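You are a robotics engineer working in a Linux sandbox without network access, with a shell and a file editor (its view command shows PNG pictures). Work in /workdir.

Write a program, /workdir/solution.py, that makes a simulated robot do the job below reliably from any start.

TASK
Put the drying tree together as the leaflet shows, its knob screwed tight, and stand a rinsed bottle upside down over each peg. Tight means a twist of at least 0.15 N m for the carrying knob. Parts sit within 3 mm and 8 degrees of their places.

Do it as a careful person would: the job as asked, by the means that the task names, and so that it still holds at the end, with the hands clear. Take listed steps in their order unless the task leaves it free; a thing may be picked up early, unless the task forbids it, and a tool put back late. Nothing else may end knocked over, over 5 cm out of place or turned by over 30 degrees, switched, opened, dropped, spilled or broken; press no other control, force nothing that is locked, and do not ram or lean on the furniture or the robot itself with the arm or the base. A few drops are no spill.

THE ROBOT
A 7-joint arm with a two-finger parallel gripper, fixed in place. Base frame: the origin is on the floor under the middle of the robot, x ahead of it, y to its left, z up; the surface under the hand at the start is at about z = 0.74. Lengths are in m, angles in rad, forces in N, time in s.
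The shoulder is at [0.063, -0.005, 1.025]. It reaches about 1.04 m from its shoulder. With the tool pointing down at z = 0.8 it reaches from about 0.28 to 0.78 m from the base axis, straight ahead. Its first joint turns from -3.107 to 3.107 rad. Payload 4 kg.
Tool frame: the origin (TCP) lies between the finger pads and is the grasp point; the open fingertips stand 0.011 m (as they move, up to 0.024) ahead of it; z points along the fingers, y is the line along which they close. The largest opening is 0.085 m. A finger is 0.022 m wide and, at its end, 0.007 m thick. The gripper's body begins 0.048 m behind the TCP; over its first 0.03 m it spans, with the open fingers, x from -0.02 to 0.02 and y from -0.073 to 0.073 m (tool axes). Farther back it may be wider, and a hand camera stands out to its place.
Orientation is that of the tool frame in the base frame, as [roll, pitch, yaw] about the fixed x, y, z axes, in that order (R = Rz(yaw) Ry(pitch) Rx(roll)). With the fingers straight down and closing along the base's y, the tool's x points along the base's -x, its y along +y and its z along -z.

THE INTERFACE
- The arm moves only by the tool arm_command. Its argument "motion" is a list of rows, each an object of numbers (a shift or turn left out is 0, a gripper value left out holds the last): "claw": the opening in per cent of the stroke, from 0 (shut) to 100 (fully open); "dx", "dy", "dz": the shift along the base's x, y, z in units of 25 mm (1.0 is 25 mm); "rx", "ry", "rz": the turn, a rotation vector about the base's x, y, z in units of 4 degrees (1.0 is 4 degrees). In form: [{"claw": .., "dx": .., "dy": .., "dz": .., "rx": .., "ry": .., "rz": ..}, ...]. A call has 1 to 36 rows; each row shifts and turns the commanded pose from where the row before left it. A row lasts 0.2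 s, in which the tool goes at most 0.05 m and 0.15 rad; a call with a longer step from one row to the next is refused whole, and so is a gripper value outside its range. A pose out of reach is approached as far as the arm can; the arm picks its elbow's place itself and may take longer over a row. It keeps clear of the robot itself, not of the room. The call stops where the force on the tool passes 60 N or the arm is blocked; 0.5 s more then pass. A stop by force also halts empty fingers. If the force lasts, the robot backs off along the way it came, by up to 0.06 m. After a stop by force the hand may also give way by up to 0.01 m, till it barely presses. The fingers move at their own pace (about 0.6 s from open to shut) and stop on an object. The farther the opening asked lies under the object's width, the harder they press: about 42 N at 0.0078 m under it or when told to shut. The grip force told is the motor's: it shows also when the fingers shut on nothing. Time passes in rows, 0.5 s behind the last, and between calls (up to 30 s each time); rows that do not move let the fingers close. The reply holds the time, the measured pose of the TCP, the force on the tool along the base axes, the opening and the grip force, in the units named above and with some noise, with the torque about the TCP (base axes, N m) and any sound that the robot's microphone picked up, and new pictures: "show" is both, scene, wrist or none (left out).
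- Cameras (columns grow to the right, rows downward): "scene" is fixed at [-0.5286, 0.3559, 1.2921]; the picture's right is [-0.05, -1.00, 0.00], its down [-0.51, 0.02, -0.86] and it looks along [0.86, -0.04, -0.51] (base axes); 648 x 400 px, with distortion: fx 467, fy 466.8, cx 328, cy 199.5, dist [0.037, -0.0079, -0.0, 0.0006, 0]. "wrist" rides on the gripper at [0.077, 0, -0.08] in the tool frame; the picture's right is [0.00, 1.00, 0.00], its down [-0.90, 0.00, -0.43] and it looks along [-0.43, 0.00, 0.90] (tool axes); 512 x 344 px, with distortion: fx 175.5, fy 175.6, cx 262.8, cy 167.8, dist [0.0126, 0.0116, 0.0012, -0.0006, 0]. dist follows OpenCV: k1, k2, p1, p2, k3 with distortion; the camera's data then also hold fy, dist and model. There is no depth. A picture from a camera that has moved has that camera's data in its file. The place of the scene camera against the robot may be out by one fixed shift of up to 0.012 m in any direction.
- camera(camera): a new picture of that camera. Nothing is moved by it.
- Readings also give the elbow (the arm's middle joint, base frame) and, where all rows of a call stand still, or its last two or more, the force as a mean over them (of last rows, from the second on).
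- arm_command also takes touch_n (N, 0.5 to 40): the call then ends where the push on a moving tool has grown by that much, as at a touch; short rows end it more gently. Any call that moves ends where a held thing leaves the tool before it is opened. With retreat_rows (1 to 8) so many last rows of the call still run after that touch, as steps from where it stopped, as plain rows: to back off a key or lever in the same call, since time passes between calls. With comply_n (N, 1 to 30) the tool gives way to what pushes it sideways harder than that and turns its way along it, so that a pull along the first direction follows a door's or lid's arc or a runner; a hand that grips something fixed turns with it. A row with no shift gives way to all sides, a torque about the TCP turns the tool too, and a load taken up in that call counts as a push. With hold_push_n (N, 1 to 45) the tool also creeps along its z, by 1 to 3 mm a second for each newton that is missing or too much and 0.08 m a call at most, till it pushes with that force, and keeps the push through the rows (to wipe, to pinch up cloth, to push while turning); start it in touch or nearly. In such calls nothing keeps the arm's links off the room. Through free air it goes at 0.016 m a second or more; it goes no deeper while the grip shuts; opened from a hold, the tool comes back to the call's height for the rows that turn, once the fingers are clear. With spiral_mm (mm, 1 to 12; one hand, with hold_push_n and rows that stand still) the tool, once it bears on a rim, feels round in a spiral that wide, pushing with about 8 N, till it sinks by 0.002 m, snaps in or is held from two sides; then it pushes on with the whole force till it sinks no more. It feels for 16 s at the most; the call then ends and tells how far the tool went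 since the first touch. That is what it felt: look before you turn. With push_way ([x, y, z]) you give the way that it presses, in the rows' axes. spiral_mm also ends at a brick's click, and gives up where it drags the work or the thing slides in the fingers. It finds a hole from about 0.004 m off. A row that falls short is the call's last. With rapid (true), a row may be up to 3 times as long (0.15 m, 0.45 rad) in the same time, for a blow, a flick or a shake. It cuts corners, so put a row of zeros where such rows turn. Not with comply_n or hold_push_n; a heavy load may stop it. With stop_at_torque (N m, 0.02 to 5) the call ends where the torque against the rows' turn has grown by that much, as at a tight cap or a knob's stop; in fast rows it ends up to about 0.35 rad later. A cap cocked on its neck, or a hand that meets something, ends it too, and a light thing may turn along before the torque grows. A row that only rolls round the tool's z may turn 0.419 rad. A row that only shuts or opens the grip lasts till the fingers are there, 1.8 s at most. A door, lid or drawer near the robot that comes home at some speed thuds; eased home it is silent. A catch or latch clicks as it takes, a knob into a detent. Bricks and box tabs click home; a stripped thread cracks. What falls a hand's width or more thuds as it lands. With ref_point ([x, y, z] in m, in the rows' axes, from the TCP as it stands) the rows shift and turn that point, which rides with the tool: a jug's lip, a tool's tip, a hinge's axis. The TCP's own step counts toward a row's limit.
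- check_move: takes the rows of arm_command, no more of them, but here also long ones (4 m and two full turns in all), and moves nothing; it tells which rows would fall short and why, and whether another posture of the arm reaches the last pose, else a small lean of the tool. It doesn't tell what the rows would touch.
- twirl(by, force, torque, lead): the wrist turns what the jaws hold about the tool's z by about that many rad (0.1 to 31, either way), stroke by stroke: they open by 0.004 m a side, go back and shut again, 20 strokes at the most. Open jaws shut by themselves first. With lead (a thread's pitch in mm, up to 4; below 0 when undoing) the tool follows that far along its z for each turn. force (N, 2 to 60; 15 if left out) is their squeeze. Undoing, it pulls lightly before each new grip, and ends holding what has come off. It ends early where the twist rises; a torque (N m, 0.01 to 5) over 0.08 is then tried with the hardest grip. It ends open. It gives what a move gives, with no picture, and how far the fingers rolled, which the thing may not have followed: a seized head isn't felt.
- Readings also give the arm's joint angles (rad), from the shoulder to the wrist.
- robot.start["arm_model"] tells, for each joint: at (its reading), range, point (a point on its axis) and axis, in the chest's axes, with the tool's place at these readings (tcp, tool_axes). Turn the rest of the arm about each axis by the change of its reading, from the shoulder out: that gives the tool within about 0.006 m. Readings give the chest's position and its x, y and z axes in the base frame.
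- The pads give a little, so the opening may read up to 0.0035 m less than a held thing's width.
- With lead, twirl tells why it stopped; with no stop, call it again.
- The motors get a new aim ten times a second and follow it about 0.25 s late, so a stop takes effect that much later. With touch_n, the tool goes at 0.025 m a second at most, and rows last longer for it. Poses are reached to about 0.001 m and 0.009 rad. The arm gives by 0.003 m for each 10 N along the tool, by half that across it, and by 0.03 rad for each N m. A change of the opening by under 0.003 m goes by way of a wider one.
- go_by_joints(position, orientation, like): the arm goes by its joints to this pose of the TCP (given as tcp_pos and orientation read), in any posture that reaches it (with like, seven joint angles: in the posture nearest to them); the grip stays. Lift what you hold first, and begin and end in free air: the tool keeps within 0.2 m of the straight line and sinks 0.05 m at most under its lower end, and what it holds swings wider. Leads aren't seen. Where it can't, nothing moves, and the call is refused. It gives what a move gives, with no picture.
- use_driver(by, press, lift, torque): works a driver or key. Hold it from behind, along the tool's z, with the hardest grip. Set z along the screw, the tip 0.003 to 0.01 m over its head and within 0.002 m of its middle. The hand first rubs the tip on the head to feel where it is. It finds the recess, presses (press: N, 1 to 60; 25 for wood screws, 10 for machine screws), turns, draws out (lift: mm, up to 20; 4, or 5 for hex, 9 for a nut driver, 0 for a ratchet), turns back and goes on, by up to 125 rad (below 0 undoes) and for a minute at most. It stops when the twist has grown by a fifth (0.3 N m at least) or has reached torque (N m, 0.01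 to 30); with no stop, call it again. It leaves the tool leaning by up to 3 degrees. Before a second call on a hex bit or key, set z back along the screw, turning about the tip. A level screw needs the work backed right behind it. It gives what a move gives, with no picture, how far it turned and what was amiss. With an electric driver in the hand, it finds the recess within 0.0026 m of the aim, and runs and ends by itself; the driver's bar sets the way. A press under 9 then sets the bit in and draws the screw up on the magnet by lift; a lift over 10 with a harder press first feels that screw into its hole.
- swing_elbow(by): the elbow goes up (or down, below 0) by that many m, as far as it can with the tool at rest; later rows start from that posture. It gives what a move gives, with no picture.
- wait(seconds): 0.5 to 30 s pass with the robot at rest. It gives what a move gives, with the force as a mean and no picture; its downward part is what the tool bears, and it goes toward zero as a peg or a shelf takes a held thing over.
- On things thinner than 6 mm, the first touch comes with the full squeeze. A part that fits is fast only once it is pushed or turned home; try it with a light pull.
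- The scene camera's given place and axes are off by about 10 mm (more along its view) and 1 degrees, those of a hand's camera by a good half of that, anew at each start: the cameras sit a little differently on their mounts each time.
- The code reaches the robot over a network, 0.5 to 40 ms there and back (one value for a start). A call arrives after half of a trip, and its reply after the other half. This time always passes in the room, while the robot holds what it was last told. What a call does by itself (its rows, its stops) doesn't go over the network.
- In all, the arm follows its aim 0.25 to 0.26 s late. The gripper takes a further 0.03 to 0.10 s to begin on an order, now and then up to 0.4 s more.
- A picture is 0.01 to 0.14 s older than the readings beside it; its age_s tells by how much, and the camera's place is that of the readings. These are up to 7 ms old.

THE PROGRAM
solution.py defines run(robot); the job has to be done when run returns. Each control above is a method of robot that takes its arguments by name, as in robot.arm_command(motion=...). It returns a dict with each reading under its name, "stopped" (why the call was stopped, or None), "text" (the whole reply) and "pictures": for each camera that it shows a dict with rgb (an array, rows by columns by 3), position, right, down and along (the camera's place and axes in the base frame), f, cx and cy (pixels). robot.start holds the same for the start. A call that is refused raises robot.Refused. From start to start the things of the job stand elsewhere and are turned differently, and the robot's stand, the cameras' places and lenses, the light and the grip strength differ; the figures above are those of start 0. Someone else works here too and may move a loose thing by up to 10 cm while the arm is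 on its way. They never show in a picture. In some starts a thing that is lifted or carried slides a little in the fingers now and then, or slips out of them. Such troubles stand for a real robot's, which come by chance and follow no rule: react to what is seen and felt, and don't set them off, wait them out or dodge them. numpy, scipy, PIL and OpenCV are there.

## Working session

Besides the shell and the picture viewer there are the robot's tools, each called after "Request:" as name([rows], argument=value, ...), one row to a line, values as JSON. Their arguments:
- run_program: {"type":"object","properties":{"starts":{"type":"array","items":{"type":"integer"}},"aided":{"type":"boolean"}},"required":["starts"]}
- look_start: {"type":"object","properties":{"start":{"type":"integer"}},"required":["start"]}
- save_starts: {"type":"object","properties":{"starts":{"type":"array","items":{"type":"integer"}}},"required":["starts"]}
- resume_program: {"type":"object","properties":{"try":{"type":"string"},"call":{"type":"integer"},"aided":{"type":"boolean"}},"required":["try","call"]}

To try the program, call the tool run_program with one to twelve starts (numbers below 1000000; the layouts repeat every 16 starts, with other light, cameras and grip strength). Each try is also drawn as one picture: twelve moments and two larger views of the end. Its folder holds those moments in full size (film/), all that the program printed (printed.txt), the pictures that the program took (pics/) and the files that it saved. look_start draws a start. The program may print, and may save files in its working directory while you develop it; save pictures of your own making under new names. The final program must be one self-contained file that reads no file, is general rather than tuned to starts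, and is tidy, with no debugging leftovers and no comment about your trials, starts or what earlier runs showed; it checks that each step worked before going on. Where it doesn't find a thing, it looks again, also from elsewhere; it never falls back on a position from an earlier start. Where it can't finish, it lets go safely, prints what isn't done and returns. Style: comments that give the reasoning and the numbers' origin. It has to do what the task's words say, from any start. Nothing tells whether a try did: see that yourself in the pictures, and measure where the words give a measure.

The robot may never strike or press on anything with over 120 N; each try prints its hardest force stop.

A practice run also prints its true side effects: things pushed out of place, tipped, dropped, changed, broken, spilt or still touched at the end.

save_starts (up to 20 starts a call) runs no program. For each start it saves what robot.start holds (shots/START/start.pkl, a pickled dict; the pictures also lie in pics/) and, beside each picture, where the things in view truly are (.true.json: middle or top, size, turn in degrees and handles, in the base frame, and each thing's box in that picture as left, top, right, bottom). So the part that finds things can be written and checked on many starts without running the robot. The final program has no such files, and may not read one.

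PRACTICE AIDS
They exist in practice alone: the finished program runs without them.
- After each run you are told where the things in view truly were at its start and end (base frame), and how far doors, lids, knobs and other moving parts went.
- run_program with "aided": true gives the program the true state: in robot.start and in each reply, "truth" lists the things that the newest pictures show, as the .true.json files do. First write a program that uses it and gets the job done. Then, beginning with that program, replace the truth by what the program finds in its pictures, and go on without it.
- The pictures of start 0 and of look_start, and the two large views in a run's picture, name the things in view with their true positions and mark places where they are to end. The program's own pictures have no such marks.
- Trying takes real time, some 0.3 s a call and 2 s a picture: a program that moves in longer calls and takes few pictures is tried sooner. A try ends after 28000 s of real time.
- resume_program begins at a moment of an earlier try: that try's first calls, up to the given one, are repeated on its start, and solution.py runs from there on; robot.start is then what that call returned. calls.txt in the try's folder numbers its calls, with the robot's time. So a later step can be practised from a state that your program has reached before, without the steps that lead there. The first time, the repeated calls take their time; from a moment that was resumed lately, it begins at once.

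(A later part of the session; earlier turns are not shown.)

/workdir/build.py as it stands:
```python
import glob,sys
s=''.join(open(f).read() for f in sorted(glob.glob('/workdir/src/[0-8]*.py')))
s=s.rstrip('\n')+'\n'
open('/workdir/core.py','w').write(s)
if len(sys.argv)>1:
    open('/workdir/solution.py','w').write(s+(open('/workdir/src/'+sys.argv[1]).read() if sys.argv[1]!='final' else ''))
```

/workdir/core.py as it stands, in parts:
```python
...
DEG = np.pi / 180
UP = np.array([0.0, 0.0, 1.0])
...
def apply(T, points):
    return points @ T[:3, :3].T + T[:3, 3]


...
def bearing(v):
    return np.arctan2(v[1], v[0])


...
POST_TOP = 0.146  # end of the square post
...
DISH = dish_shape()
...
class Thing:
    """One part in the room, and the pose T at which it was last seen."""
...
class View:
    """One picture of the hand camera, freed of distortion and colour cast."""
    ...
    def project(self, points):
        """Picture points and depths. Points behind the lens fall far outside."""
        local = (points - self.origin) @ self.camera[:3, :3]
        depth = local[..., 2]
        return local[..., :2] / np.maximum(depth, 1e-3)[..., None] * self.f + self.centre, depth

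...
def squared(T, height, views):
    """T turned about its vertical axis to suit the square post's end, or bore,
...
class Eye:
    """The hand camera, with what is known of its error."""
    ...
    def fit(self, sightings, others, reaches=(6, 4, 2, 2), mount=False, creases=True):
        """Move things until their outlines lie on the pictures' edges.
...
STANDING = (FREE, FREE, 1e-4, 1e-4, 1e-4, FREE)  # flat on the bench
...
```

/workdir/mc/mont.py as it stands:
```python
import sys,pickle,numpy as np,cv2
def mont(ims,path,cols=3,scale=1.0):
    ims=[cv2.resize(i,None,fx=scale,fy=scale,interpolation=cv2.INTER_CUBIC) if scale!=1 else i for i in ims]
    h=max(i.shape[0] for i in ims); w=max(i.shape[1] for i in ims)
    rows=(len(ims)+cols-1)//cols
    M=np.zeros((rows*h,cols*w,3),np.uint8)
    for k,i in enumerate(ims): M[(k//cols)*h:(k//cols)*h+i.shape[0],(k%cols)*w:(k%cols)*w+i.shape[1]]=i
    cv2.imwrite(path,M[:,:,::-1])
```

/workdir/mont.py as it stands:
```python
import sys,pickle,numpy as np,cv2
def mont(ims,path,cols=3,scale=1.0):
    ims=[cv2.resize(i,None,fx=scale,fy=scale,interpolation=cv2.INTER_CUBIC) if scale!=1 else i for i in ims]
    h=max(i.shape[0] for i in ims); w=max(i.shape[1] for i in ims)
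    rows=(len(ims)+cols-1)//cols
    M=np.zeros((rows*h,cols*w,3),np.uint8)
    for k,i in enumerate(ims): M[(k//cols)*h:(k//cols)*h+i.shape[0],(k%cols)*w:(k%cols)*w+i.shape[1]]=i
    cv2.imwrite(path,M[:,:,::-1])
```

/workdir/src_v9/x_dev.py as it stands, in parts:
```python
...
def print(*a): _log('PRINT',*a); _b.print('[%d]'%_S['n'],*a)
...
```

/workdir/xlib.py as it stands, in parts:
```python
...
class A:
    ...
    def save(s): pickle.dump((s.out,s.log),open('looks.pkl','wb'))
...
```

```bash
cd /workdir; sed -n 140,460p src/70_scout.py; cat src/x_exp.py
```

```text
    def viewing(self):
        """The tool's height for looking round; a load hangs up to 0.1 m lower."""
        return VIEWING + 0.1 * bool(self.world.held)

    def stations(self, near):
        """Places to look from, all over the bench, the nearest to a point first."""
        room = self.world.room
        alongs = np.arange(room.ends[1] - 0.18, room.ends[0] + 0.1, -0.22)
        ahead = bearing(room.back)
        places = [(room.spot(along, depth, self.viewing()), ahead + turn * DEG, tilt * DEG)
                  for along in alongs
                  for depth, turn, tilt in ((0.18, 0, 15), (0.14, 80, 0), (0.22, -80, 0))]
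        return sorted(places, key=lambda place: norm(place[0][:2] - near[:2]))

    def find_dish(self, views):
        """Find the dish and measure it from several sides. The first time,
        that also tells how the camera sits on the hand."""
        room, known = self.world.room, self.eye.calibrated
        near = (self.dish if known else self.arm).T[:3, 3]
        for station in self.stations(near)[:8]:
            # Others move a thing by 0.1 m at most.
            places = [at for at in room.round_patches(views) if not known or norm(at - near) < 0.15]
            if places:
                if self.dish is None:
                    self.dish = Thing(DISH, pose(places[0]))
                    self.things.append(self.dish)
                self.move_tree(shifted(self.dish.T, places[0] - self.dish.T[:3, 3]))
                views = self.circle_dish()
                if len(views) >= 3 and self.measure_dish(views):
                    self.tree_moved = False
                    return views
            views = views[-1:] + self.look_from(*station)
        raise Trouble("the drip dish was not found")

    def post_in_view(self):
        return len(self.tree()) == 1 and not self.world.held

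    def circle_dish(self):
        """Steps of 67.5 degrees spread the views evenly over the post's faces,
        so that they do not bias its turn. The fingers stay 27 mm over it."""
        room, place = self.world.room, self.dish.T[:3, 3]
        height = 0.2 if self.post_in_view() else self.viewing()
        stations = self.sides(place + UP * height, (101, 34, -34, -101))
        if not self.eye.calibrated:  # the camera's own turn shows only from off the post's axis
            stations += [(place + UP * VIEWING + 0.04 * room.back + along * room.right,
                          bearing(room.back), 15 * DEG) for along in (0.2, -0.17)]
        return [view for station in stations for view in self.look_from(*station)]

    def refind_dish(self):
        """Rise clear of the tree, wherever it is now, and look for it."""
        was = self.dish.T
        self.rise(self.viewing())
        stations = self.sides(was[:3, 3] + UP * self.viewing(), (90, -90))
        try:
            self.find_dish([view for station in stations for view in self.look_from(*station)])
        except Trouble:
            self.move_tree(was)
            raise

    def tree(self):
        return [self.dish] + [thing for thing in self.things if thing.place]

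    def move_tree(self, T):
        """The dish has the pose T; what is on it has gone along."""
        move = T @ inverse(self.dish.T)
        for thing in self.tree():
            thing.T = move @ thing.T

    def fit_tree(self, views, spread, reaches, **options):
        was = self.dish.T
        self.eye.fit([(self.dish, views, spread)], self.things, reaches, **options)
        found, self.dish.T = self.dish.T, was
        self.move_tree(found)

    def measure_dish(self, views):
        first = not self.eye.calibrated
        self.fit_tree(views, STANDING, (14, 10, 6, 4, 3), mount=first, creases=False)
        counts, shares = np.transpose([view.match(self.dish, self.things) for view in views])
        found = np.sum(counts >= 20) >= 3 and shares[counts >= 20].min() >= 0.6
        if first:
            self.eye.calibrated, self.eye.mount = found, self.eye.mount if found else np.eye(4)
            for view in views:
                view.place()
        if found:
            if self.post_in_view():
                self.dish.T = squared(self.dish.T, POST_TOP, views[:4])
            else:
                self.eye.fit_turn(self.tree(), views, self.things)
            self.fit_tree(views, (*STANDING[:5], 0.05), (4, 3, 2, 2), mount=first)
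            self.fit_stars(views)
        return found

    def fit_stars(self, views):
        stars = [thing for thing in self.tree() if thing.shape.paint == "green"]
        for star in stars:
            self.eye.fit([(star, views, SEATED)], self.things, (7, 4, 2, 2), creases=False)
        return stars

    def see_tree(self, *views):
        """Refit the dish and the stars on it, and see that they have not moved.
        If they had, hardly any of their outline would lie on an edge."""
        before = {thing: thing.T for thing in self.tree()}
        self.fit_tree(views, (0.002, 0.002, 1e-4, 1e-4, 1e-4, 0.005), (6, 4, 2, 2))
        marks = [self.dish] + self.fit_stars(views)
        counts, shares = np.transpose([self.match(thing, views) for thing in marks])
        shift = norm(self.dish.T[:3, 3] - before[self.dish][:3, 3])
        share = counts @ shares / max(counts.sum(), 1)
        # At a slant, 1 mm of error in height makes 3 mm in distance. Such a
        # picture only serves as a check.
        slanted = views[0].tool[2, 2] > -np.cos(40 * DEG)
        if counts.sum() < 40 or share < 0.6 or slanted:
            for thing, T in before.items():
                thing.T = T
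        if counts.sum() >= 40 and (share < 0.35 or shift > 0.005):
            self.tree_moved = True
            raise Trouble("the dish is no longer where it was")

    def missing(self):
        return [shape for shape, count in KIT if len(self.world.all(shape)) < count]

    def detect(self, views):
        """Add the missing parts that two or more of these pictures agree on.
        A print on a leaflet is flat and small, and the other kit's parts have
        other outlines, so these fail."""
        for shape in self.missing():
            guesses = [(score, T, view) for view in views for score, T in view.guesses(shape)]
            for _, T, view in sorted(guesses, key=lambda guess: -guess[0])[:50]:
                thing = Thing(shape, T)
                if shape in self.missing() and self.could_be(thing):
                    if self.confirm(thing, view, views) and self.could_be(thing):
                        self.things.append(thing)

    def could_be(self, thing):
        """On the bench, and not where one of its kind is known to be?"""
        return self.world.room.on_bench(thing.middle(), -0.01) and all(
            norm(other.middle() - thing.middle()) > 0.028 for other in self.world.all(thing.shape))

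    def confirm(self, thing, view, views):
        """Fit a guess from one picture to the others."""
        fits = []
        # A footprint hardly tells end from end.
        for thing.T in [thing.T, thing.reversed()] if thing.lies() else [thing.T]:
            self.eye.fit([(thing, [view], RESTING)], self.things, (8, 5, 3), creases=False)
            if not self.agrees(thing, view, 0.5):
                continue
            seen_in = sorted(views, key=lambda v: -v.match(thing, self.things)[0])[:4]
            self.refit(thing, seen_in, RESTING)
            good = [v for v in seen_in if self.agrees(thing, v)]
            # A strip of white paper or floor can have four fifths of a lying
            # sleeve's outline, in the odd picture.
            strip = thing.shape is SLEEVE and thing.lies()
            if len(good) >= 2 and not (strip and self.match(thing, seen_in)[1] < 0.8):
                fits.append((sum(v.closeness(thing, self.things) for v in good), thing.T, good))
        if fits:
            _, thing.T, good = max(fits, key=lambda fit: fit[0])
            self.settle(thing, good)
        return bool(fits)

    def settle(self, thing, views):
        """Height and lean are measured poorly. So a part that seems to rest
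        nearly flat is taken to do just that, unless it fits worse by a tenth."""
        was, share, axis = thing.T, self.match(thing, views)[1], thing.T[:3, 2]
        for tilt, height, _ in thing.shape.rests:
            if abs(lean(was) - tilt) < 8 * DEG:
                flat = np.cos(tilt) * UP + np.sin(tilt) * heading(bearing(axis))
                lift = UP * (TABLE + height - was[2, 3])
                thing.T = nudged(was, np.r_[lift, np.cross(axis, flat)])
                self.refit(thing, views, LYING if tilt == 90 * DEG else STANDING)
                if self.match(thing, views)[1] < share - 0.1:
                    thing.T = was

    def review(self, views):
        """Strike off the loose parts that these pictures should show and do
        not. If they have only been nudged, they are found again at once."""
        for thing in [thing for thing in self.things if thing not in self.tree()]:
            counts, shares = np.transpose([view.match(thing, self.things) for view in views])
            if np.sum(counts >= 30) >= 2 and shares[counts >= 30].max() < 0.65:
                self.things.remove(thing)

    def search(self, near, views=(), most=9):
        """Look near a point, and farther for as long as a part is missing."""
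        views, self.unsure_near = list(views), None
        for station in self.stations(near)[:most]:
            fresh = self.look_from(*station) if len(views) < 3 or self.missing() else []
            views += fresh
            if fresh and len(views) >= 3:
                self.review(views[-3:])
                self.detect(views[-8:])
        self.overviews = (self.overviews + views)[-16:]

    def survey(self):
        """Find the bench, the dish and all the parts."""
        self.arm.claw(STROKE)
        views = self.look_round()
        for from_end in (0.55, 0.25):
            self.look_along(views, from_end, CLEAR)
        views += self.find_dish(views)
        for view in views:
            view.place()
        for from_end in (0.88, 0.16):
            self.look_along(views, from_end, VIEWING)
        self.detect(views[-8:])
        self.search(self.dish.T[:3, 3], views)

    def track(self, thing, views, spread=SEEN, least=0.6):
        """Refit a thing in new pictures. Tells whether it is still about there."""
        was = thing.T
        self.refit(thing, views, spread)
        count, share = self.match(thing, views)
        if count < 12 or share < least:
            thing.T = was
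        return thing.T is not was

    def lose(self, thing, why):
        """Strike a part off; it will be looked for anew."""
        self.things.remove(thing)
        self.unsure_near = thing.middle()
        raise Trouble(f"the {thing.shape.name} {why}")

import pickle as _pk
def run(robot):
    job=Job(robot); arm=job.arm; saved=[]
    look=job.look
    def _look():
        v=look(); r=arm.reply
        saved.append((tag[0],{a:b for a,b in r.items() if a!='pictures'}|{'pictures':{'wrist':r['pictures']['wrist']|{'rgb':cv2.imencode('.png',r['pictures']['wrist']['rgb'])[1]}}}))
        return v
    job.look=_look; tag=['survey']
    arm.claw(STROKE)
    views=job.look_round()
    for fe in (0.55,0.25): job.look_along(views,fe,CLEAR)
    tag[0]='circle'
    job.find_dish(views)
    place=job.dish.T[:3,3]
    state=dict(mount=job.eye.mount,gains=job.eye.gains,dish=job.dish.T)
    for off in (0.0,0.03):
        tag[0]='close%.0f'%(off*1e3)
        for point,side in job.sides(place+UP*0.125,(101,34,-34,-101)):
            job.look_from(point-(0.077-off)*heading(side),side)
    _pk.dump((state,saved),open('exp.pkl','wb'))
    job.rise(VIEWING)
    print([t for t,_ in saved].count('close0'),[t for t,_ in saved].count('close30'),round(bearing(state['dish'][:3,0])/DEG,2),arm.reply['clock'])
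```

```bash
cd /workdir; cat src/20_shapes.py; cat src/30_eye.py
```

```text
# --------------------------------------------------------------------------
# The parts. Their sizes were measured in close-up pictures. A part's origin
# is the middle of its underside as it stands in the finished tree, z is up,
# and x is square to its square bore.
# --------------------------------------------------------------------------

COLLAR_TOP = 0.022  # the large star rests here
POST_TOP = 0.146  # end of the square post
STUD_TOP = 0.162  # end of the threaded stud
POST_HALF, BORE_HALF = 0.0068, 0.0075  # so a bore has 0.7 mm of play each way
DISC_TOP, PEG_TOP = 0.0075, 0.062  # a bottle stands on the disc round a peg

# A convex piece: its corners, and a cylinder (ends a and b, radius r) that
# stands for it in collision checks.
Solid = namedtuple("Solid", "points paint a b r")
# A line on a part that is seen when all of its faces (normals) are.
Crease = namedtuple("Crease", "points paint faces")
# grips: points on vertical, round stretches of that width for the fingers.
# turns: in how many ways it fits round its own axis (0: any).
# rests: the ways it can lie on the bench, as (lean, height of its origin,
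# heights of level cuts that show its footprint).
Shape = namedtuple("Shape", "name paint solids creases grips width turns rests")


def circle(radius, z, at=(0, 0)):
    a = np.linspace(0, 2 * np.pi, 64 if radius > 0.05 else 24, endpoint=False)
    return np.c_[at[0] + radius * np.cos(a), at[1] + radius * np.sin(a), a * 0 + z]


def square(half, z):
    return np.array([[half, half, z], [-half, half, z], [-half, -half, z], [half, -half, z]])


def turned(paint, profile, at=(0, 0)):
    """A piece turned about a vertical axis; profile lists (radius, z)."""
    points = np.concatenate([circle(r, z, at) for r, z in profile])
    return Solid(points, paint, (*at, profile[0][1]), (*at, profile[-1][1]),
                 max(r for r, _ in profile))


def loop(points, paint, face=UP):
    return Crease(np.r_[points, points[:1]], paint, [face])


def star_shape(name, reach, hub_height, first_arm):
    solids = [turned("green", [(0.015, 0), (0.015, hub_height - 0.0005)])]
    grips = []
    for angle in first_arm + np.arange(4) * 90 * DEG:
        x, y, _ = reach * heading(angle)
        bar = np.array(list(itertools.product((0, reach), (-0.006, 0.006), (0.001, 0.0065))))
        solids += [
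            Solid(apply(yawed(angle), bar), "green", (0, 0, 0.002), (x, y, 0.002), 0.0065),
            turned("green", [(0.0155, 0.002), (0.0155, DISC_TOP)], (x, y)),
            turned("green", [(0.0075, DISC_TOP), (0.007, 0.031), (0.0055, 0.043)], (x, y)),
            turned("green", [(0.0055, 0.043), (0.0033, 0.0595), (0.002, PEG_TOP)], (x, y)),
        ]
        # A star is held by the foot of a peg. Held by the hub, the palm would
        # meet the post long before the large star is down.
        grips.append((x, y, 0.026))
    bore = [loop(square(BORE_HALF, hub_height), "dark")]
    return Shape(name, "green", solids, bore, grips, 0.015, 4, [(0, 0, [0.004])])


def dish_shape():
    foot, top = square(POST_HALF, COLLAR_TOP), square(POST_HALF, POST_TOP)
    solids = [
        turned("grey", [(0.110, 0), (0.115, 0.018)]),
        turned("steel", [(0.026, 0.007), (0.020, COLLAR_TOP - 0.001)]),
        Solid(np.r_[foot, top], "dark", (0, 0, COLLAR_TOP), (0, 0, POST_TOP), 0.0096),
        turned("steel", [(0.0037, POST_TOP), (0.0037, STUD_TOP)]),
    ]
    creases = [Crease(top[[k - 1, k]], "steel", [heading(k * 90 * DEG), UP]) for k in range(4)]
    return Shape("drip dish", "grey", solids, creases, [], 0, 4, [])


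DISH = dish_shape()
# The leaflet's view from above has the small star's pegs between those of the
# large one; the bores are set so that this follows by itself.
LARGE_STAR = star_shape("large peg star", 0.086, 0.030, 45 * DEG)
SMALL_STAR = star_shape("small peg star", 0.044, 0.025, 0.0)
SLEEVE = Shape(
    "spacer sleeve", "white", [turned("white", [(0.014, 0.0005), (0.014, 0.0695)])],
    [loop(square(BORE_HALF, 0.07), "dark"), loop(square(BORE_HALF, 0), "dark", -UP)],
    [(0, 0, 0.060)], 0.028, 4,
    [(0, 0, [0.004, 0.035, 0.066]), (90 * DEG, 0.014, [0.014])])
KNOB = Shape(
    "carrying knob", "red",
    [turned("red", [(0.013, 0), (0.013, 0.064), (0.011, 0.0685)])], [],
    [(0, 0, 0.057)], 0.026, 0,
    [(0, 0, [0.004, 0.035, 0.064]), (90 * DEG, 0.013, [0.013])])
# A bottle's origin is its mouth. Lying in a tray, its axis is 23.5 mm up.
NECK = 0.027
BOTTLE = Shape(
    "bottle", "blue",
    [turned("blue", [(0.0136, 0), (0.0133, 0.0215)]),
     turned("blue", [(0.0133, 0.0215), (0.0198, 0.038), (0.0198, 0.1065), (0.0163, 0.1104)])], [],
    [(0, 0, 0.088)], 0.040, 0,
    [(90 * DEG, 0.0235, [0.0235]), (0, 0, [0.042, 0.07, 0.10]),
     (180 * DEG, 0.110, [0.008, 0.04, 0.068])])

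# The leaflet's steps 2 to 5, each with the height at which the part comes to
# rest: the collar, plus the 30 mm hub, the 70 mm sleeve and the 25 mm hub in
# turn. The knob stands on the start of its thread until it is screwed down.
THREAD = 0.007
STACK = [(LARGE_STAR, COLLAR_TOP), (SLEEVE, 0.052), (SMALL_STAR, 0.122), (KNOB, 0.147 + THREAD)]
KIT = [(LARGE_STAR, 1), (SMALL_STAR, 1), (BOTTLE, 8), (KNOB, 1), (SLEEVE, 1)]


def length(shape):
    return shape.solids[0].a[2] + shape.solids[-1].b[2]


class Thing:
    """One part in the room, and the pose T at which it was last seen."""

    def __init__(self, shape, T):
        self.shape, self.T = shape, T
        self.place = None  # its place in the tree, once it has been put there

    def middle(self):
        return apply(self.T, UP * length(self.shape) / 2)

    def lies(self):
        return 45 * DEG < lean(self.T) < 135 * DEG

    def reversed(self):
        """Its pose if its two ends had been mistaken for each other."""
        return self.T @ pose(UP * length(self.shape), (np.pi, 0, 0))


# --------------------------------------------------------------------------
# The hand, in tool axes: from the task's figures and a side view of it.
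# --------------------------------------------------------------------------

STROKE = 0.085


def fingertip(width):
    """How far the tips stand ahead of the TCP. They swing on 57 mm links,
    from 11 mm when open to about 24 mm when shut."""
    return np.sqrt(0.057 ** 2 - (width / 2 - 0.005) ** 2) - 0.033


def hand_links(width):
    """Bars in the y-z plane: (one end, other end, half thickness, half width)."""
    h, tip = width / 2, fingertip(width)
    inner, outer = (h + 0.007, tip - 0.045), (h + 0.023, tip - 0.043)
    knuckle = (0.054 + 0.22 * h, -0.052 - 0.35 * h)
    finger = [
        ((h + 0.0035, tip - 0.0035), (h + 0.0035, tip - 0.036), 0.0035, 0.011),
        ((h + 0.008, tip - 0.016), (h + 0.009, tip - 0.040), 0.004, 0.008),
        (inner, outer, 0.007, 0.0135),
        (outer, knuckle, 0.007, 0.0135),
        (knuckle, (0.034, -0.080), 0.007, 0.007),
        (inner, (0.013, -0.075), 0.007, 0.0195),
    ]
    other = [((-a[0], a[1]), (-b[0], b[1]), t, w) for a, b, t, w in finger]
    body = [((-0.026, -0.071), (0.026, -0.071), 0.015, 0.020),
            ((-0.020, -0.095), (0.020, -0.095), 0.018, 0.037)]
    return finger + other + body


def hand_boxes(width):
    """The corners of each link."""
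    boxes = []
    for a, b, t, w in hand_links(width):
        a, b = np.array(a), np.array(b)
        e = t * (b - a) / norm(b - a)
        n = np.array([-e[1], e[0]])
        boxes.append(np.array([(x, *(end + side * n)) for x in (-w, w)
                               for end in (a - e, b + e) for side in (-1, 1)]))
    return boxes


@lru_cache
def hand_balls(width):
    """Balls (x, y, z, radius) that fill the hand and the wrist."""
    balls = []
    for a, b, t, w in hand_links(width):
        steps = int(np.ceil(norm(np.subtract(b, a)) / (2.2 * t))) + 1
        for y, z in np.linspace(a, b, steps):
            for x in np.linspace(t - w, w - t, int(np.ceil(w / t - 0.3))):
                balls.append((x, y, z, 1.15 * t))
    balls += [(0, 0, z, 0.041) for z in np.arange(-0.12, -0.27, -0.028)]
    balls += [(0, 0, -0.31, 0.062)]  # wrist joint
    balls += [(0.083, 0, -0.09, 0.024), (0.055, 0, -0.10, 0.012)]  # camera on its stalk
    balls += [(0.056, y, -0.135, 0.022) for y in (-0.028, 0, 0.028)]  # housing above it
    balls += [(-0.046, 0, z, 0.017) for z in (-0.078, -0.10)]  # plug at the back
    return np.array(balls)


def part_balls(shape):
    """Balls that fill a part, in its own axes."""
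    balls = []
    for solid in shape.solids:
        a, b = np.array(solid.a), np.array(solid.b)
        inset = min(0.5, 0.8 * solid.r / norm(b - a))
        for s in np.linspace(inset, 1 - inset, int(norm(b - a) / (1.5 * solid.r)) + 1):
            balls.append((*(a + s * (b - a)), solid.r))
    return np.array(balls)


# --------------------------------------------------------------------------
# Seeing. Everything is measured with the hand camera, by laying the outline
# of a part's model over the edges in one or more pictures.
# --------------------------------------------------------------------------

# Weights of red, green and blue in which a paint may be brighter than what
# lies round it. Bare steel mirrors the room, and white in shade is darker than
# the dish, so their edges may go either way. White is redder than a bottle.
CONTRAST = {"green": [(-1, 1, 0)], "blue": [(-1, 0, 1)], "red": [(1, -1, 0)],
            "grey": [(-0.7, 0, 1)], "dark": [(0, -1, 0)], "steel": [(0, 1, 0), (0, -1, 0)],
            "white": [(-0.3, 0, 1), (0.3, 0, -1), (1, 0, -1)]}
# Edge points lie 2 px apart and are good to about 0.3 px, but neighbours err
# alike. This figure weighs them against what is known beforehand.
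EDGE_NOISE = 1.2
FREE = 1.0  # spread of a coordinate that is not known beforehand

# Points on an outline (base axes), the outward normals there (picture axes)
# and the paint of each.
Outline = namedtuple("Outline", "points normals paints")


def tool_pose(reply):
    T = pose(reply["tcp_pos"])
    T[:3, :3] = Rotation.from_euler("xyz", reply["orientation"]).as_matrix()
    return T


def fill(image, corners, value):
    """Paint the convex hull of these picture points."""
    hull = cv2.convexHull(np.round(np.clip(corners, -4000, 4000) * 8).astype(np.int32))
    cv2.fillConvexPoly(image, hull, value, cv2.LINE_8, 3)


def pick(image, q, outside=0):
    """The pixels of an image at picture points q."""
    col, row = np.round(np.clip(q, -1, 10000)).astype(int).T
    inside = (col >= 0) & (col < image.shape[1]) & (row >= 0) & (row < image.shape[0])
    values = np.full(len(q), outside, image.dtype)
    values[inside] = image[row[inside], col[inside]]
    return values


def white_gains(rgb):
    """Gains that take out the colour cast. The black hand, which is the
    darkest tenth of a picture, gives them roughly; then walls, floor and paper
    can be told from wood, which is two thirds redder, and give them closely."""
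    pixels = rgb.reshape(-1, 3).astype(float) + 1
    grey = pixels[pixels.sum(1) <= np.percentile(pixels.sum(1), 10)]
    for _ in range(4):
        gains = 1 / np.median(grey / grey.mean(1, keepdims=True), axis=0)
        top, low = (pixels * gains).max(1), (pixels * gains).min(1)
        chosen = (top < 1.22 * low) & (low > 60) & (pixels.max(1) < 245)
        if chosen.sum() > 2000:
            grey = pixels[chosen]
    return gains


class View:
    """One picture of the hand camera, freed of distortion and colour cast."""

    def __init__(self, reply, eye):
        picture = reply["pictures"]["wrist"]
        self.eye, self.tool, self.width = eye, tool_pose(reply), reply["gripper_width"]
        self.given = pose(picture["position"])
        self.given[:3, :3] = np.array([picture[k] for k in ("right", "down", "along")]).T
        self.f = np.array([picture["f"], picture.get("fy", picture["f"])])
        self.centre = np.array([picture["cx"], picture["cy"]])
        K = np.eye(3)
        K[[0, 1], [0, 1]], K[:2, 2] = self.f, self.centre
        rows, cols = picture["rgb"].shape[:2]
        x, y = cv2.initUndistortRectifyMap(K, np.array(picture.get("dist", np.zeros(5))), None,
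                                           K, (cols, rows), cv2.CV_32FC1)
        # Overexposed pixels have no cast; the cap keeps them white.
        rgb = np.minimum(picture["rgb"] * eye.gains, 255 * eye.gains.min()).astype(np.float32)
        self.rgb = cv2.remap(rgb, x, y, cv2.INTER_CUBIC, borderMode=cv2.BORDER_REPLICATE)
        self.framed = (x > 3) & (x < cols - 4) & (y > 3) & (y < rows - 4)
        r, g, b = np.moveaxis(np.maximum(cv2.GaussianBlur(self.rgb, (0, 0), 0.7), 0) + 4, 2, 0)
        # Ratios of the channels, so that light and shade matter little.
        even = abs(2 * g - r - b) < 0.25 * g
        self.masks = {
            "green": (g > 1.25 * r) & (g > 1.08 * b) & (g > 22),
            "blue": (b > 1.3 * r) & (b > 1.08 * g) & (b > 45),
            # Glare turns red into pink, which is bluer than wood.
            "red": ((r > 1.9 * g) & (r > 1.7 * b) | (r > 1.15 * g) & (b > g) & (r > b)) & (r > 35),
            "white": (r < 1.22 * b) & (b < 1.3 * r) & even & (g > 55),
            "wood": (r > 1.13 * g) & (r < 1.6 * g) & (g > 1.08 * b) & (g < 1.7 * b) & (r > 45),
        }
        # What may lie just inside a part's outline: anything that stands on the
        # dish, and white that the wood's light has tinted by up to a third.
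        self.insides = {**self.masks, "grey": ~self.masks["wood"],
                        "white": (r < 1.33 * b) & (b < 1.3 * r) & even & (g > 55)}
        self.guessed = {}
        self.behind_load = np.zeros_like(self.framed)
        self.place()

    def place(self):
        """Apply the camera's mounting error, and mask what the hand hides."""
        self.camera = self.given @ self.eye.mount
        self.origin = self.camera[:3, 3]
        hand = np.zeros(self.framed.shape, np.uint8)
        for box in hand_boxes(self.width):
            fill(hand, self.project(apply(self.tool, box))[0], 1)
        # Until the mount is known, the hand may be some 15 px from there.
        margin = 5 if self.eye.calibrated else 31
        self.open = self.framed & (cv2.dilate(hand, np.ones((margin, margin))) == 0)

    def project(self, points):
        """Picture points and depths. Points behind the lens fall far outside."""
        local = (points - self.origin) @ self.camera[:3, :3]
        depth = local[..., 2]
        return local[..., :2] / np.maximum(depth, 1e-3)[..., None] * self.f + self.centre, depth

    def cut(self, paint, xs, ys, height):
        """A paint's mask as seen on a level plane, and where that is in view."""
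        grid = np.stack(np.broadcast_arrays(xs[None], ys[:, None], TABLE + height), -1)
        q = np.clip(self.project(grid)[0], -9, 9999).astype(np.float32)
        seen = cv2.remap(np.uint8(self.open & ~self.behind_load), q, None, cv2.INTER_NEAREST) > 0
        return cv2.remap(self.masks[paint].astype(np.float32), q, None, cv2.INTER_LINEAR), seen

    def cover(self, thing, others):
        """Per pixel, how near another thing comes that could hide this one.
        Against the same paint no edge shows, so that counts as hiding too."""
        pieces = []
        for other in others:
            for solid in other.shape.solids if other is not thing else ():
                q, depth = self.project(apply(other.T, solid.points))
                if solid.paint != "grey" and depth.min() > 0.01:
                    pieces.append((0.0 if solid.paint == thing.shape.paint else depth.min(), q))
        nearest = np.full(self.open.shape, 9.0, np.float32)
        for depth, q in sorted(pieces, key=lambda piece: -piece[0]):
            fill(nearest, q, float(depth))
        return cv2.erode(nearest, np.ones((5, 5)))

    def outline(self, thing, cover, creases=True):
        """The points of a thing's outline that this picture should show."""
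        lines, own = [], {}
        for solid in thing.shape.solids:
            points = apply(thing.T, solid.points)
            q, depth = self.project(points)
            if depth.min() > 0.01 and solid.paint in (thing.shape.paint, creases and "dark"):
                fill(own.setdefault(solid.paint, np.zeros(cover.shape, np.uint8)), q, 1)
                hull = cv2.convexHull(q.astype(np.float32), returnPoints=False)[:, 0]
                lines.append((points[np.r_[hull, hull[0]]], solid.paint, True))
        for crease in thing.shape.creases if creases else ():
            points = apply(thing.T, crease.points)
            sight = self.origin - points.mean(0)
            facing = np.array(crease.faces) @ thing.T[:3, :3].T @ sight / norm(sight)
            if facing.min() > 0.12 and self.project(points)[1].min() > 0.01:
                lines.append((points, crease.paint, False))
        found = [(np.zeros((0, 3)), np.zeros((0, 2)), np.zeros(0, str))]
        for points, paint, is_hull in lines:
            q = self.project(points)[0]
            sides = np.diff(q, axis=0)
            lengths = norm(sides) + 1e-9
            ends = np.r_[0, np.cumsum(lengths)]
            along = np.arange(1, min(ends[-1], 4000), 2.0)
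            k = np.searchsorted(ends, along) - 1
            part = (along - ends[k]) / lengths[k]
            samples = points[k] + part[:, None] * (points[k + 1] - points[k])
            normals = sides[k, ::-1] * (1, -1) / lengths[k, None]
            at, depth = self.project(samples)
            normals[np.sum(normals * (at - q[:-1].mean(0)), 1) < -0.1] *= -1
            keep = pick(self.open, at) & (pick(cover, at) > depth)
            if is_hull:
                keep &= pick(own[paint], at + 2 * normals) == 0
            else:  # corners are rounded by the blur
                keep &= np.minimum(part, 1 - part) * lengths[k] > 1.5
            found.append((samples[keep], normals[keep], np.full(keep.sum(), paint)))
        return Outline(*map(np.concatenate, zip(*found)))

    def edges(self, outline, reach):
        """How far along its normal each point's edge lies (px; NaN: none)."""
        step = 0.25 if reach < 5 else 0.5
        offsets = np.arange(-reach - 2, reach + 2.01, step)
        at = self.project(outline.points)[0]
        probes = at[:, None] + offsets[None, :, None] * outline.normals[:, None]
        fall = np.zeros(probes.shape[:2])
        for paint in set(outline.paints):
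            rows = outline.paints == paint
            profile = cv2.remap(self.rgb, np.float32(probes[rows]), None, cv2.INTER_LINEAR,
                                borderMode=cv2.BORDER_REPLICATE)
            slope = -gaussian_filter1d(profile, 2.5, axis=1, order=1) / step
            fall[rows] = np.max(slope @ np.transpose(CONTRAST[paint]), axis=2)
        before, here, after = fall[:, :-2], fall[:, 1:-1], fall[:, 2:]
        inner = offsets[1:-1]
        # The steepest fall wins, a near one sooner than a far one. Grain
        # alone stays under about 3 grey levels per pixel.
        peak = (here >= before) & (here >= after) & (here > 4) & (abs(inner) <= reach)
        best = np.argmax(peak * here * np.exp(-0.5 * (inner / reach) ** 2), axis=1)
        rows = np.arange(len(best))
        a, b, c = before[rows, best], here[rows, best], after[rows, best]
        fine = 0.5 * (a - c) / np.minimum(a - 2 * b + c, -1e-6)
        return np.where(peak[rows, best], inner[best] + step * np.clip(fine, -1, 1), np.nan)

    def slopes(self, outline):
        """Change of each point's place along its normal (px) per m of shift."""
        at, depth = self.project(outline.points)
        n = outline.normals
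        local = np.c_[n * self.f, -np.sum(n * (at - self.centre), 1)] / depth[:, None]
        return local @ self.camera[:3, :3].T

    def match(self, thing, others):
        """How many outline points are in view, and the share of them that
        have an edge within 1.3 px, with the right paint inside it."""
        line = self.outline(thing, self.cover(thing, others), creases=False)
        if len(line.points) == 0:
            return 0, 0.0
        at, mask = self.project(line.points)[0], self.insides[thing.shape.paint]
        painted = pick(mask, at - 1.5 * line.normals) | pick(mask, at - 3 * line.normals)
        return len(at), float(np.mean(painted & (abs(self.edges(line, 3)) < 1.3)))

    def closeness(self, thing, others):
        """A finer measure, from 0 to 1, of how well the outline lies on edges."""
        miss = self.edges(self.outline(thing, self.cover(thing, others), creases=False), 3)
        return np.nansum(np.exp(-miss ** 2)) / max(len(miss), 1)

    def guesses(self, shape):
        """Rough poses (score, pose) of such parts, the best first."""
        if shape.name not in self.guessed:
            found = [guess for rest in shape.rests for guess in self.footprints(shape, *rest)]
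            self.guessed[shape.name] = sorted(found, key=lambda guess: -guess[0])
        return self.guessed[shape.name]

    def footprints(self, shape, tilt, height, cuts):
        """Where level cuts show the footprint of a part that rests so. Beyond
        55 degrees from straight down the cuts are too smeared."""
        cell, span = 0.003, 1.43 * (self.origin[2] - TABLE)
        xs, ys = (np.arange(c - span, c + span, cell) for c in self.origin[:2])
        masks, seen = zip(*(self.cut(shape.paint, xs, ys, z) for z in cuts))
        # What is not in view counts neither for nor much against.
        image = np.float32(np.where(np.all(seen, 0), np.min(masks, 0), 0.35))
        if image.max() < 0.9:
            return []
        lying = 0 < tilt < np.pi
        period = 360 if lying else 90 if shape.paint == "green" else 1
        poses, best, which = [], np.zeros_like(image), np.zeros(image.shape, int)
        for angle in np.arange(0, period, 10 if lying else 5) * DEG:
            T = yawed(angle) @ pose(UP * height, (0, tilt, 0))
            poses.append(shifted(T, -Thing(shape, T).middle() * (1, 1, 0)))
            score = cv2.filter2D(image, -1, footprint(shape, poses[-1], cell),
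                                 borderType=cv2.BORDER_REPLICATE)
            which[score > best] = len(poses) - 1
            best = np.maximum(best, score)
        tops = (best > 0.42) & (best == cv2.dilate(best, np.ones((9, 9))))
        return [(best[row, col], shifted(poses[which[row, col]], (xs[col], ys[row], TABLE)))
                for row, col in np.argwhere(tops)]


def squared(T, height, views):
    """T turned about its vertical axis to suit the square post's end, or bore,
    that these pictures show at this height. The directions of the edges tell,
    each taken fourfold so that all sides agree. Their places would tell less
    well, since they shift with blur and glare."""
    x, y = np.meshgrid(*[np.arange(-0.01, 0.01, 0.00025)] * 2)
    ring = abs(np.hypot(x, y) - 0.0073) < 0.0018
    total = 0
    for view in views:
        q = view.project(apply(T, np.dstack([x, y, x * 0 + height])))[0]
        flat = cv2.remap(view.rgb, np.float32(q), None, cv2.INTER_CUBIC).mean(2)
        slope = (cv2.Sobel(flat, -1, 1, 0) + 1j * cv2.Sobel(flat, -1, 0, 1))[ring]
        total += np.average(np.exp(4j * np.angle(slope)), weights=abs(slope) + 1e-6)
    return T @ yawed(np.angle(total) / 4)


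def footprint(shape, T, cell):
    """A template of a part's outline from above: positive inside, negative in
    a 9 mm band round it, so that a perfect match scores 1."""
    pieces = [apply(T, solid.points)[:, :2] / cell for solid in shape.solids]
    half = int(abs(np.concatenate(pieces)).max() + 0.012 / cell)
    inside = np.zeros((2 * half + 1, 2 * half + 1), np.uint8)
    for piece in pieces:
        fill(inside, piece + half, 1)
    distance = cv2.distanceTransform(1 - inside, cv2.DIST_L2, 3) * cell
    band = (distance > 0.003) & (distance <= 0.012)
    return np.float32(inside / inside.sum() - band / band.sum())


class Eye:
    """The hand camera, with what is known of its error."""

    def __init__(self, first_picture):
        self.gains = white_gains(first_picture)
        self.mount = np.eye(4)  # true camera pose in the given one
        self.calibrated = False

    def fit(self, sightings, others, reaches=(6, 4, 2, 2), mount=False, creases=True):
        """Move things until their outlines lie on the pictures' edges.

        sightings lists (thing, views, spread), where spread says how well the
        present pose is known: six figures, shift and turn in base axes, or a
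        6 x 6 covariance. With mount, the camera's mounting error is fitted too.
        Edges are sought within fewer and fewer pixels, as reaches lists."""
        views = {view for _, seen_in, _ in sightings for view in seen_in}
        priors = [thing.T for thing, _, _ in sightings]
        covers = {(thing, view): view.cover(thing, others)
                  for thing, seen_in, _ in sightings for view in seen_in}
        size = 6 * len(sightings) + 6
        for reach in reaches:
            stiffness, pull = np.zeros((size, size)), np.zeros(size)
            rows, misses = [], []
            for i, (thing, seen_in, spread) in enumerate(sightings):
                block = slice(6 * i, 6 * i + 6)
                known = inverse(spread if np.ndim(spread) == 2 else np.diag(np.square(spread)))
                pull[block] = known @ difference(thing.T, priors[i])
                stiffness[block, block] = known
                if thing.shape.turns == 0 or not creases and thing.shape.paint != "green":
                    spin = np.r_[0, 0, 0, thing.T[:3, 2]]  # shows in no outline
                    stiffness[block, block] += 1e7 * np.outer(spin, spin)
                for view in seen_in:
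                    line = view.outline(thing, covers[thing, view], creases)
                    miss = view.edges(line, reach)
                    g = view.slopes(line)
                    J = np.zeros((len(g), size))
                    J[:, block] = np.c_[g, np.cross(line.points - thing.T[:3, 3], g)]
                    if mount:
                        axes = view.camera[:3, :3]
                        J[:, -6:] = -np.c_[g @ axes, np.cross(line.points - view.origin, g) @ axes]
                    rows.append(J[~np.isnan(miss)])
                    misses.append(miss[~np.isnan(miss)])
            # The task puts the mounting error at some 6 mm and 0.6 degrees.
            known = np.diag(np.repeat([0.008, 0.012], 3) ** -2.0)
            stiffness[-6:, -6:] = known
            pull[-6:] = known @ difference(self.mount, np.eye(4))
            J, miss = np.concatenate(rows), np.concatenate(misses)
            step = np.zeros(size)
            for _ in range(5):  # reweighting, so that stray edges count little
                weight = 1 / (1 + ((miss - J @ step) / (reach / 4)) ** 2) / EDGE_NOISE ** 2
                step = np.linalg.solve(stiffness + J.T @ (J * weight[:, None]),
                                       pull + J.T @ (weight * miss))
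            for i, (thing, _, _) in enumerate(sightings):
                thing.T = nudged(thing.T, step[6 * i:6 * i + 6])
            if mount:
                self.mount = self.mount @ pose(step[-6:-3], step[-3:])
                for view in views:
                    view.place()

    def fit_turn(self, things, views, others):
        """Find how the dish is turned, along with what sits on it: try the
        whole quarter turn about the first thing's axis, and take the angle at
        which most lines meet an edge."""
        covers = {(thing, view): view.cover(thing, others) for thing in things for view in views}
        starts = [thing.T for thing in things]

        def turn(angle):
            for thing, T in zip(things, starts):
                thing.T = starts[0] @ yawed(angle) @ inverse(starts[0]) @ T

        def score(angle):
            turn(angle)
            miss = np.concatenate([view.edges(view.outline(thing, cover), 2)
                                   for (thing, view), cover in covers.items()])
            return np.nansum(np.exp(-(miss / 0.8) ** 2)) - 0.5 * len(miss)

        turn(max(np.arange(-45, 45, 3) * DEG, key=score))
```

```bash
cd /workdir; cat > l15.py <<'E'
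from dv import *
import pickle,glob
TR={0:-45,1:-51,2:174,3:-44,5:-92,6:-45,7:-45,8:-44,9:-44,13:-90,15:-86}
def load(s):
    state,saved=pickle.load(open(f'runs/034_start{s}/exp.pkl','rb'))
    eye=Eye.__new__(Eye); eye.gains=state['gains']; eye.mount=state['mount']; eye.calibrated=True
    V={}
    for tag,r in saved:
        r['pictures']['wrist']['rgb']=cv2.imdecode(r['pictures']['wrist']['rgb'],1)
        V.setdefault(tag,[]).append(View(r,eye))
    return eye,state['dish'],V
def err(T,s): return (bearing(T[:3,0])/DEG-TR[s]+45)%90-45
if __name__=='__main__':
    R=[];tiles=[]
    for s in TR:
        eye,T,V=load(s); row=[err(T,s),err(squared(T,POST_TOP,V['circle'][:4]),s)]
        for tag in ('close0','close30'):
            row.append(err(squared(T,POST_TOP,V[tag]),s))
            d=Thing(DISH,T); eye.fit([(d,V[tag],(*STANDING[:5],0.05))],[d],(4,3,2,2)); row.append(err(d.T,s))
        R.append(row)
        t=[]
        for v in (V['circle'][0],V['close0'][0],V['close0'][1],V['close30'][0],V['close30'][1]):
            c=v.project(apply(T,UP*POST_TOP))[0].astype(int)
            t.append(cv2.resize(cv2.getRectSubPix(np.clip(v.rgb,0,255).astype(np.uint8),(80,80),tuple(map(float,c))),None,fx=3,fy=3,interpolation=cv2.INTER_CUBIC))
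        tiles.append(np.hstack(t))
    np.set_printoptions(precision=2,suppress=True); R=np.array(R); print(np.c_[list(TR),R]); print(R.mean(0),R.std(0))
    from PIL import Image
    Image.fromarray(np.vstack(tiles[:5])).save('v_l1.png')
E
python3 l15.py
```

```text
[[ 0.   -0.19  0.15  0.3  -0.2   0.68  0.46]
 [ 1.   -0.4   0.5  -0.16 -1.73 -0.43 -0.65]
 [ 2.   -0.3  -0.08  1.17  0.07  0.42  0.46]
 [ 3.   -0.24 -0.2   0.12  0.12  0.56 -0.49]
 [ 5.    1.37  0.9  -0.58  0.45  0.2   1.  ]
 [ 6.    0.92  1.82  0.33  0.58  0.2   0.26]
 [ 7.   -0.41 -1.35  0.57 -0.01  0.07 -0.19]
 [ 8.   -0.01 -1.4   0.14  0.8  -0.48  0.25]
 [ 9.    0.03 -0.4   0.12 -0.15  0.21 -1.14]
 [13.   -0.87  0.66  0.62  0.08  0.17 -1.04]
 [15.    1.06  2.12 -0.17  1.27  1.49 -0.22]]
[ 0.09  0.25  0.22  0.12  0.28 -0.12] [0.68 1.07 0.44 0.72 0.51 0.64]
```

View /workdir/v_l1.png

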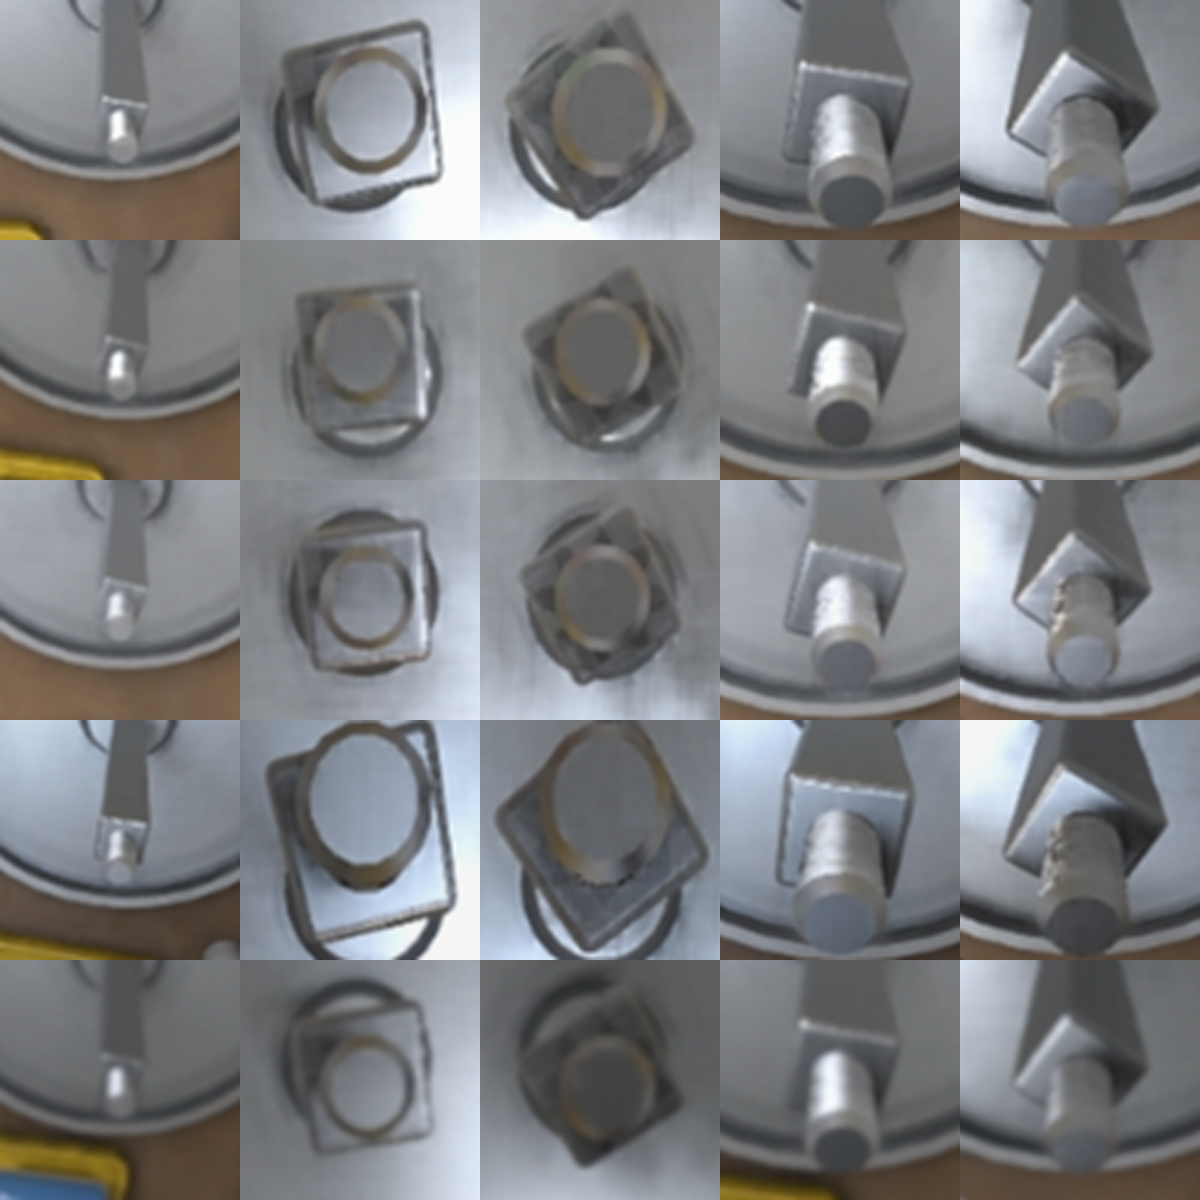

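```bash
cd /workdir; rm -rf src_v10; cp -r src src_v10; python3 build.py final; python3 lint.py; awk 'length>100' solution.py; wc -l solution.py; diff final_v9.py solution.py; cp solution.py final_v10.py; cat m33.py | head -60; cat fin.py
```

```text
undefined []
2072 lines
2072 solution.py
695,697c695,697
< def abruptness(depths):
<     """How sharply the number of cells changes with their depth. It is counted
<     by the mm, and smoothed over a little more than one cell."""
---
> def rises(depths):
>     """How fast the number of cells grows with their depth, at each mm from
>     -1.8 m on. It is smoothed over a little more than one cell."""
699c699
<     return np.sum(gaussian_filter1d(counts, 6, order=1) ** 2)
---
>     return gaussian_filter1d(counts, 6, order=1)
716c716
<         self.back = max(map(heading, angles), key=lambda way: abruptness(top @ way))
---
>         self.back = max(map(heading, angles), key=lambda way: norm(rises(top @ way)))
717a718,722
>         # The first steep rise is the front edge. Sunlit floor before it can
>         # pass for wood, but in patches much narrower than the bench.
>         rise = rises(top @ self.back)
>         self.front = np.argmax(rise > rise.max() / 3) / 1000 - 1.8
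>         top = top[top @ self.back > self.front]
719,720c724,725
<         self.front, self.ends = depth.min(), (along.min(), along.max())
<         if np.ptp(depth) > 0.6:  # the top is 0.48 m deep
---
>         self.ends, wall = (along.min(), along.max()), np.percentile(depth, 99.8)
>         if wall - self.front > 0.56:  # the top is 0.48 m deep
723d727
<         wall = np.percentile(depth, 99.8)
import numpy as np
# start: dish(x,y,turn), large, sleeve, small, knob(x,y), lower bottles, upper bottles
D={
40008:[(317,395,-44),(317,395,-45),None,(318,395,-45),(317,395),[(319,482),(318,310),(404,395),(231,394)],[(349,365),(287,426),(288,364),(350,426)]],
41017:[(372,280,-44),(372,280,137),(372,279,-134),(372,280,-134),(372,280),[(286,276),(375,193),(370,365),(458,282)],[(403,310),(402,249),(340,311),(342,247)]],
42026:[(314,343,-44),(314,344,137),(314,343,-134),(314,343,-43),(314,343),[(311,430),(317,260),(399,347),(228,342)],[(344,314),(282,373),(284,313),(344,376)]],
43035:[(431,361,-44),(431,362,47),(431,361,47),(431,361,-133),(431,361),[(344,359),(433,276),(427,447)],[(464,331),(398,390),(461,393),(401,330)]],
44004:[(400,373,-45),(400,373,-44),(401,373,135),(401,373,-45),(400,373),[(398,458),(485,374),(314,372),(399,286)],[(432,403),(432,341),(369,405),(369,343)]],
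45012:[(400,373,-45),(401,372,-135),(401,373,134),(401,373,-45),(400,373),[(400,459),(485,374),(314,374),(402,287)],[(431,405),(431,343),(369,405),(369,342)]],
46013:[(399,-34,-91),(399,-34,-90),(399,-34,180),(399,-34,-1),(399,-34),[(339,26),(339,-93),(460,27),(459,-95)],[(355,-32),(397,11),(399,-78),(443,-34)]],
47007:[(403,-131,-86),(403,-131,-85),(403,-131,94),(403,-132,-175),(403,-131),[(349,-195),(458,-67),(337,-77),(468,-186)],[(359,-135),(407,-175),(400,-88),(447,-129)]],
48003:[(302,338,-44),(302,339,46),(301,338,-45),(301,338,-135),(302,338),[(300,426),(301,255),(216,338)],[(332,368),(332,308),(270,370),(269,307)]],
49009:[(443,278,-51),(443,278,-141),(444,278,129),(443,279,-141),(443,278),[(357,287),(435,193),(453,362)],[(407,251),(416,313),(471,245),(478,306)]],
50012:[(382,290,-45),(382,289,-44),(382,290,134),(382,289,135),(382,290),[(297,287),(384,203),(381,374),(468,292)],[(351,259),(351,319),(413,260),(413,321)]],
51014:[(347,467,-45),(346,466,-45),(346,466,45),(347,466,-45),(347,467),[(347,382),(345,553),(430,468),(261,466)],[(378,436),(317,497),(316,435),(377,496)]],
}
w=lambda a:(a+45)%90-45
def pegs(c,t,R,a0): return np.array([(c[0]+R*np.cos(np.radians(t+a0+90*k)),c[1]+R*np.sin(np.radians(t+a0+90*k))) for k in range(4)])
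for s,(d,L,S,M,K,lo,up) in D.items():
    o=['%.1f/%d'%(np.hypot(p[0]-d[0],p[1]-d[1]),w(p[2]-d[2])) if p else 'hidden' for p in (L,S,M)]
    e=[np.linalg.norm(pegs(L,L[2],86,45)-b,axis=1).min() for b in lo]+[np.linalg.norm(pegs(M,M[2],44,0)-b,axis=1).min() for b in up]
    e2=[np.linalg.norm(pegs(d,d[2],86,45)-b,axis=1).min() for b in lo]+[np.linalg.norm(pegs(d,d[2],44,0)-b,axis=1).min() for b in up]
    print(s,o,'knob %.1f'%np.hypot(K[0]-d[0],K[1]-d[1]),'to own peg',np.round(e,1),'max to nominal %.1f'%max(e2))
# for each try: last scene frame and the three last wrist pictures taken over the tree
import sys,glob,json,numpy as np
from PIL import Image,ImageDraw
run=sys.argv[1]; rows=[]
for s in sys.argv[2:]:
    d=f'runs/{run}_start{s}'
    P=sorted(glob.glob(d+'/pics/*_wrist.png'),key=lambda f:int(f.split('/')[-1].split('_')[0]))[-4:-1]
    ims=[Image.open(sorted(glob.glob(d+'/film/*.png'))[-1]).convert('RGB').resize((550,344))]+[Image.open(p).convert('RGB').crop((76,0,436,344)) for p in P]
    W=Image.new('RGB',(550+360*3,344)); x=0
    for m in ims: W.paste(m,(x,0)); x+=m.size[0]
    ImageDraw.Draw(W).text((4,4),s,fill=(255,255,0)); rows.append(np.array(W))
Image.fromarray(np.vstack(rows)).save('v_fin.png')
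```

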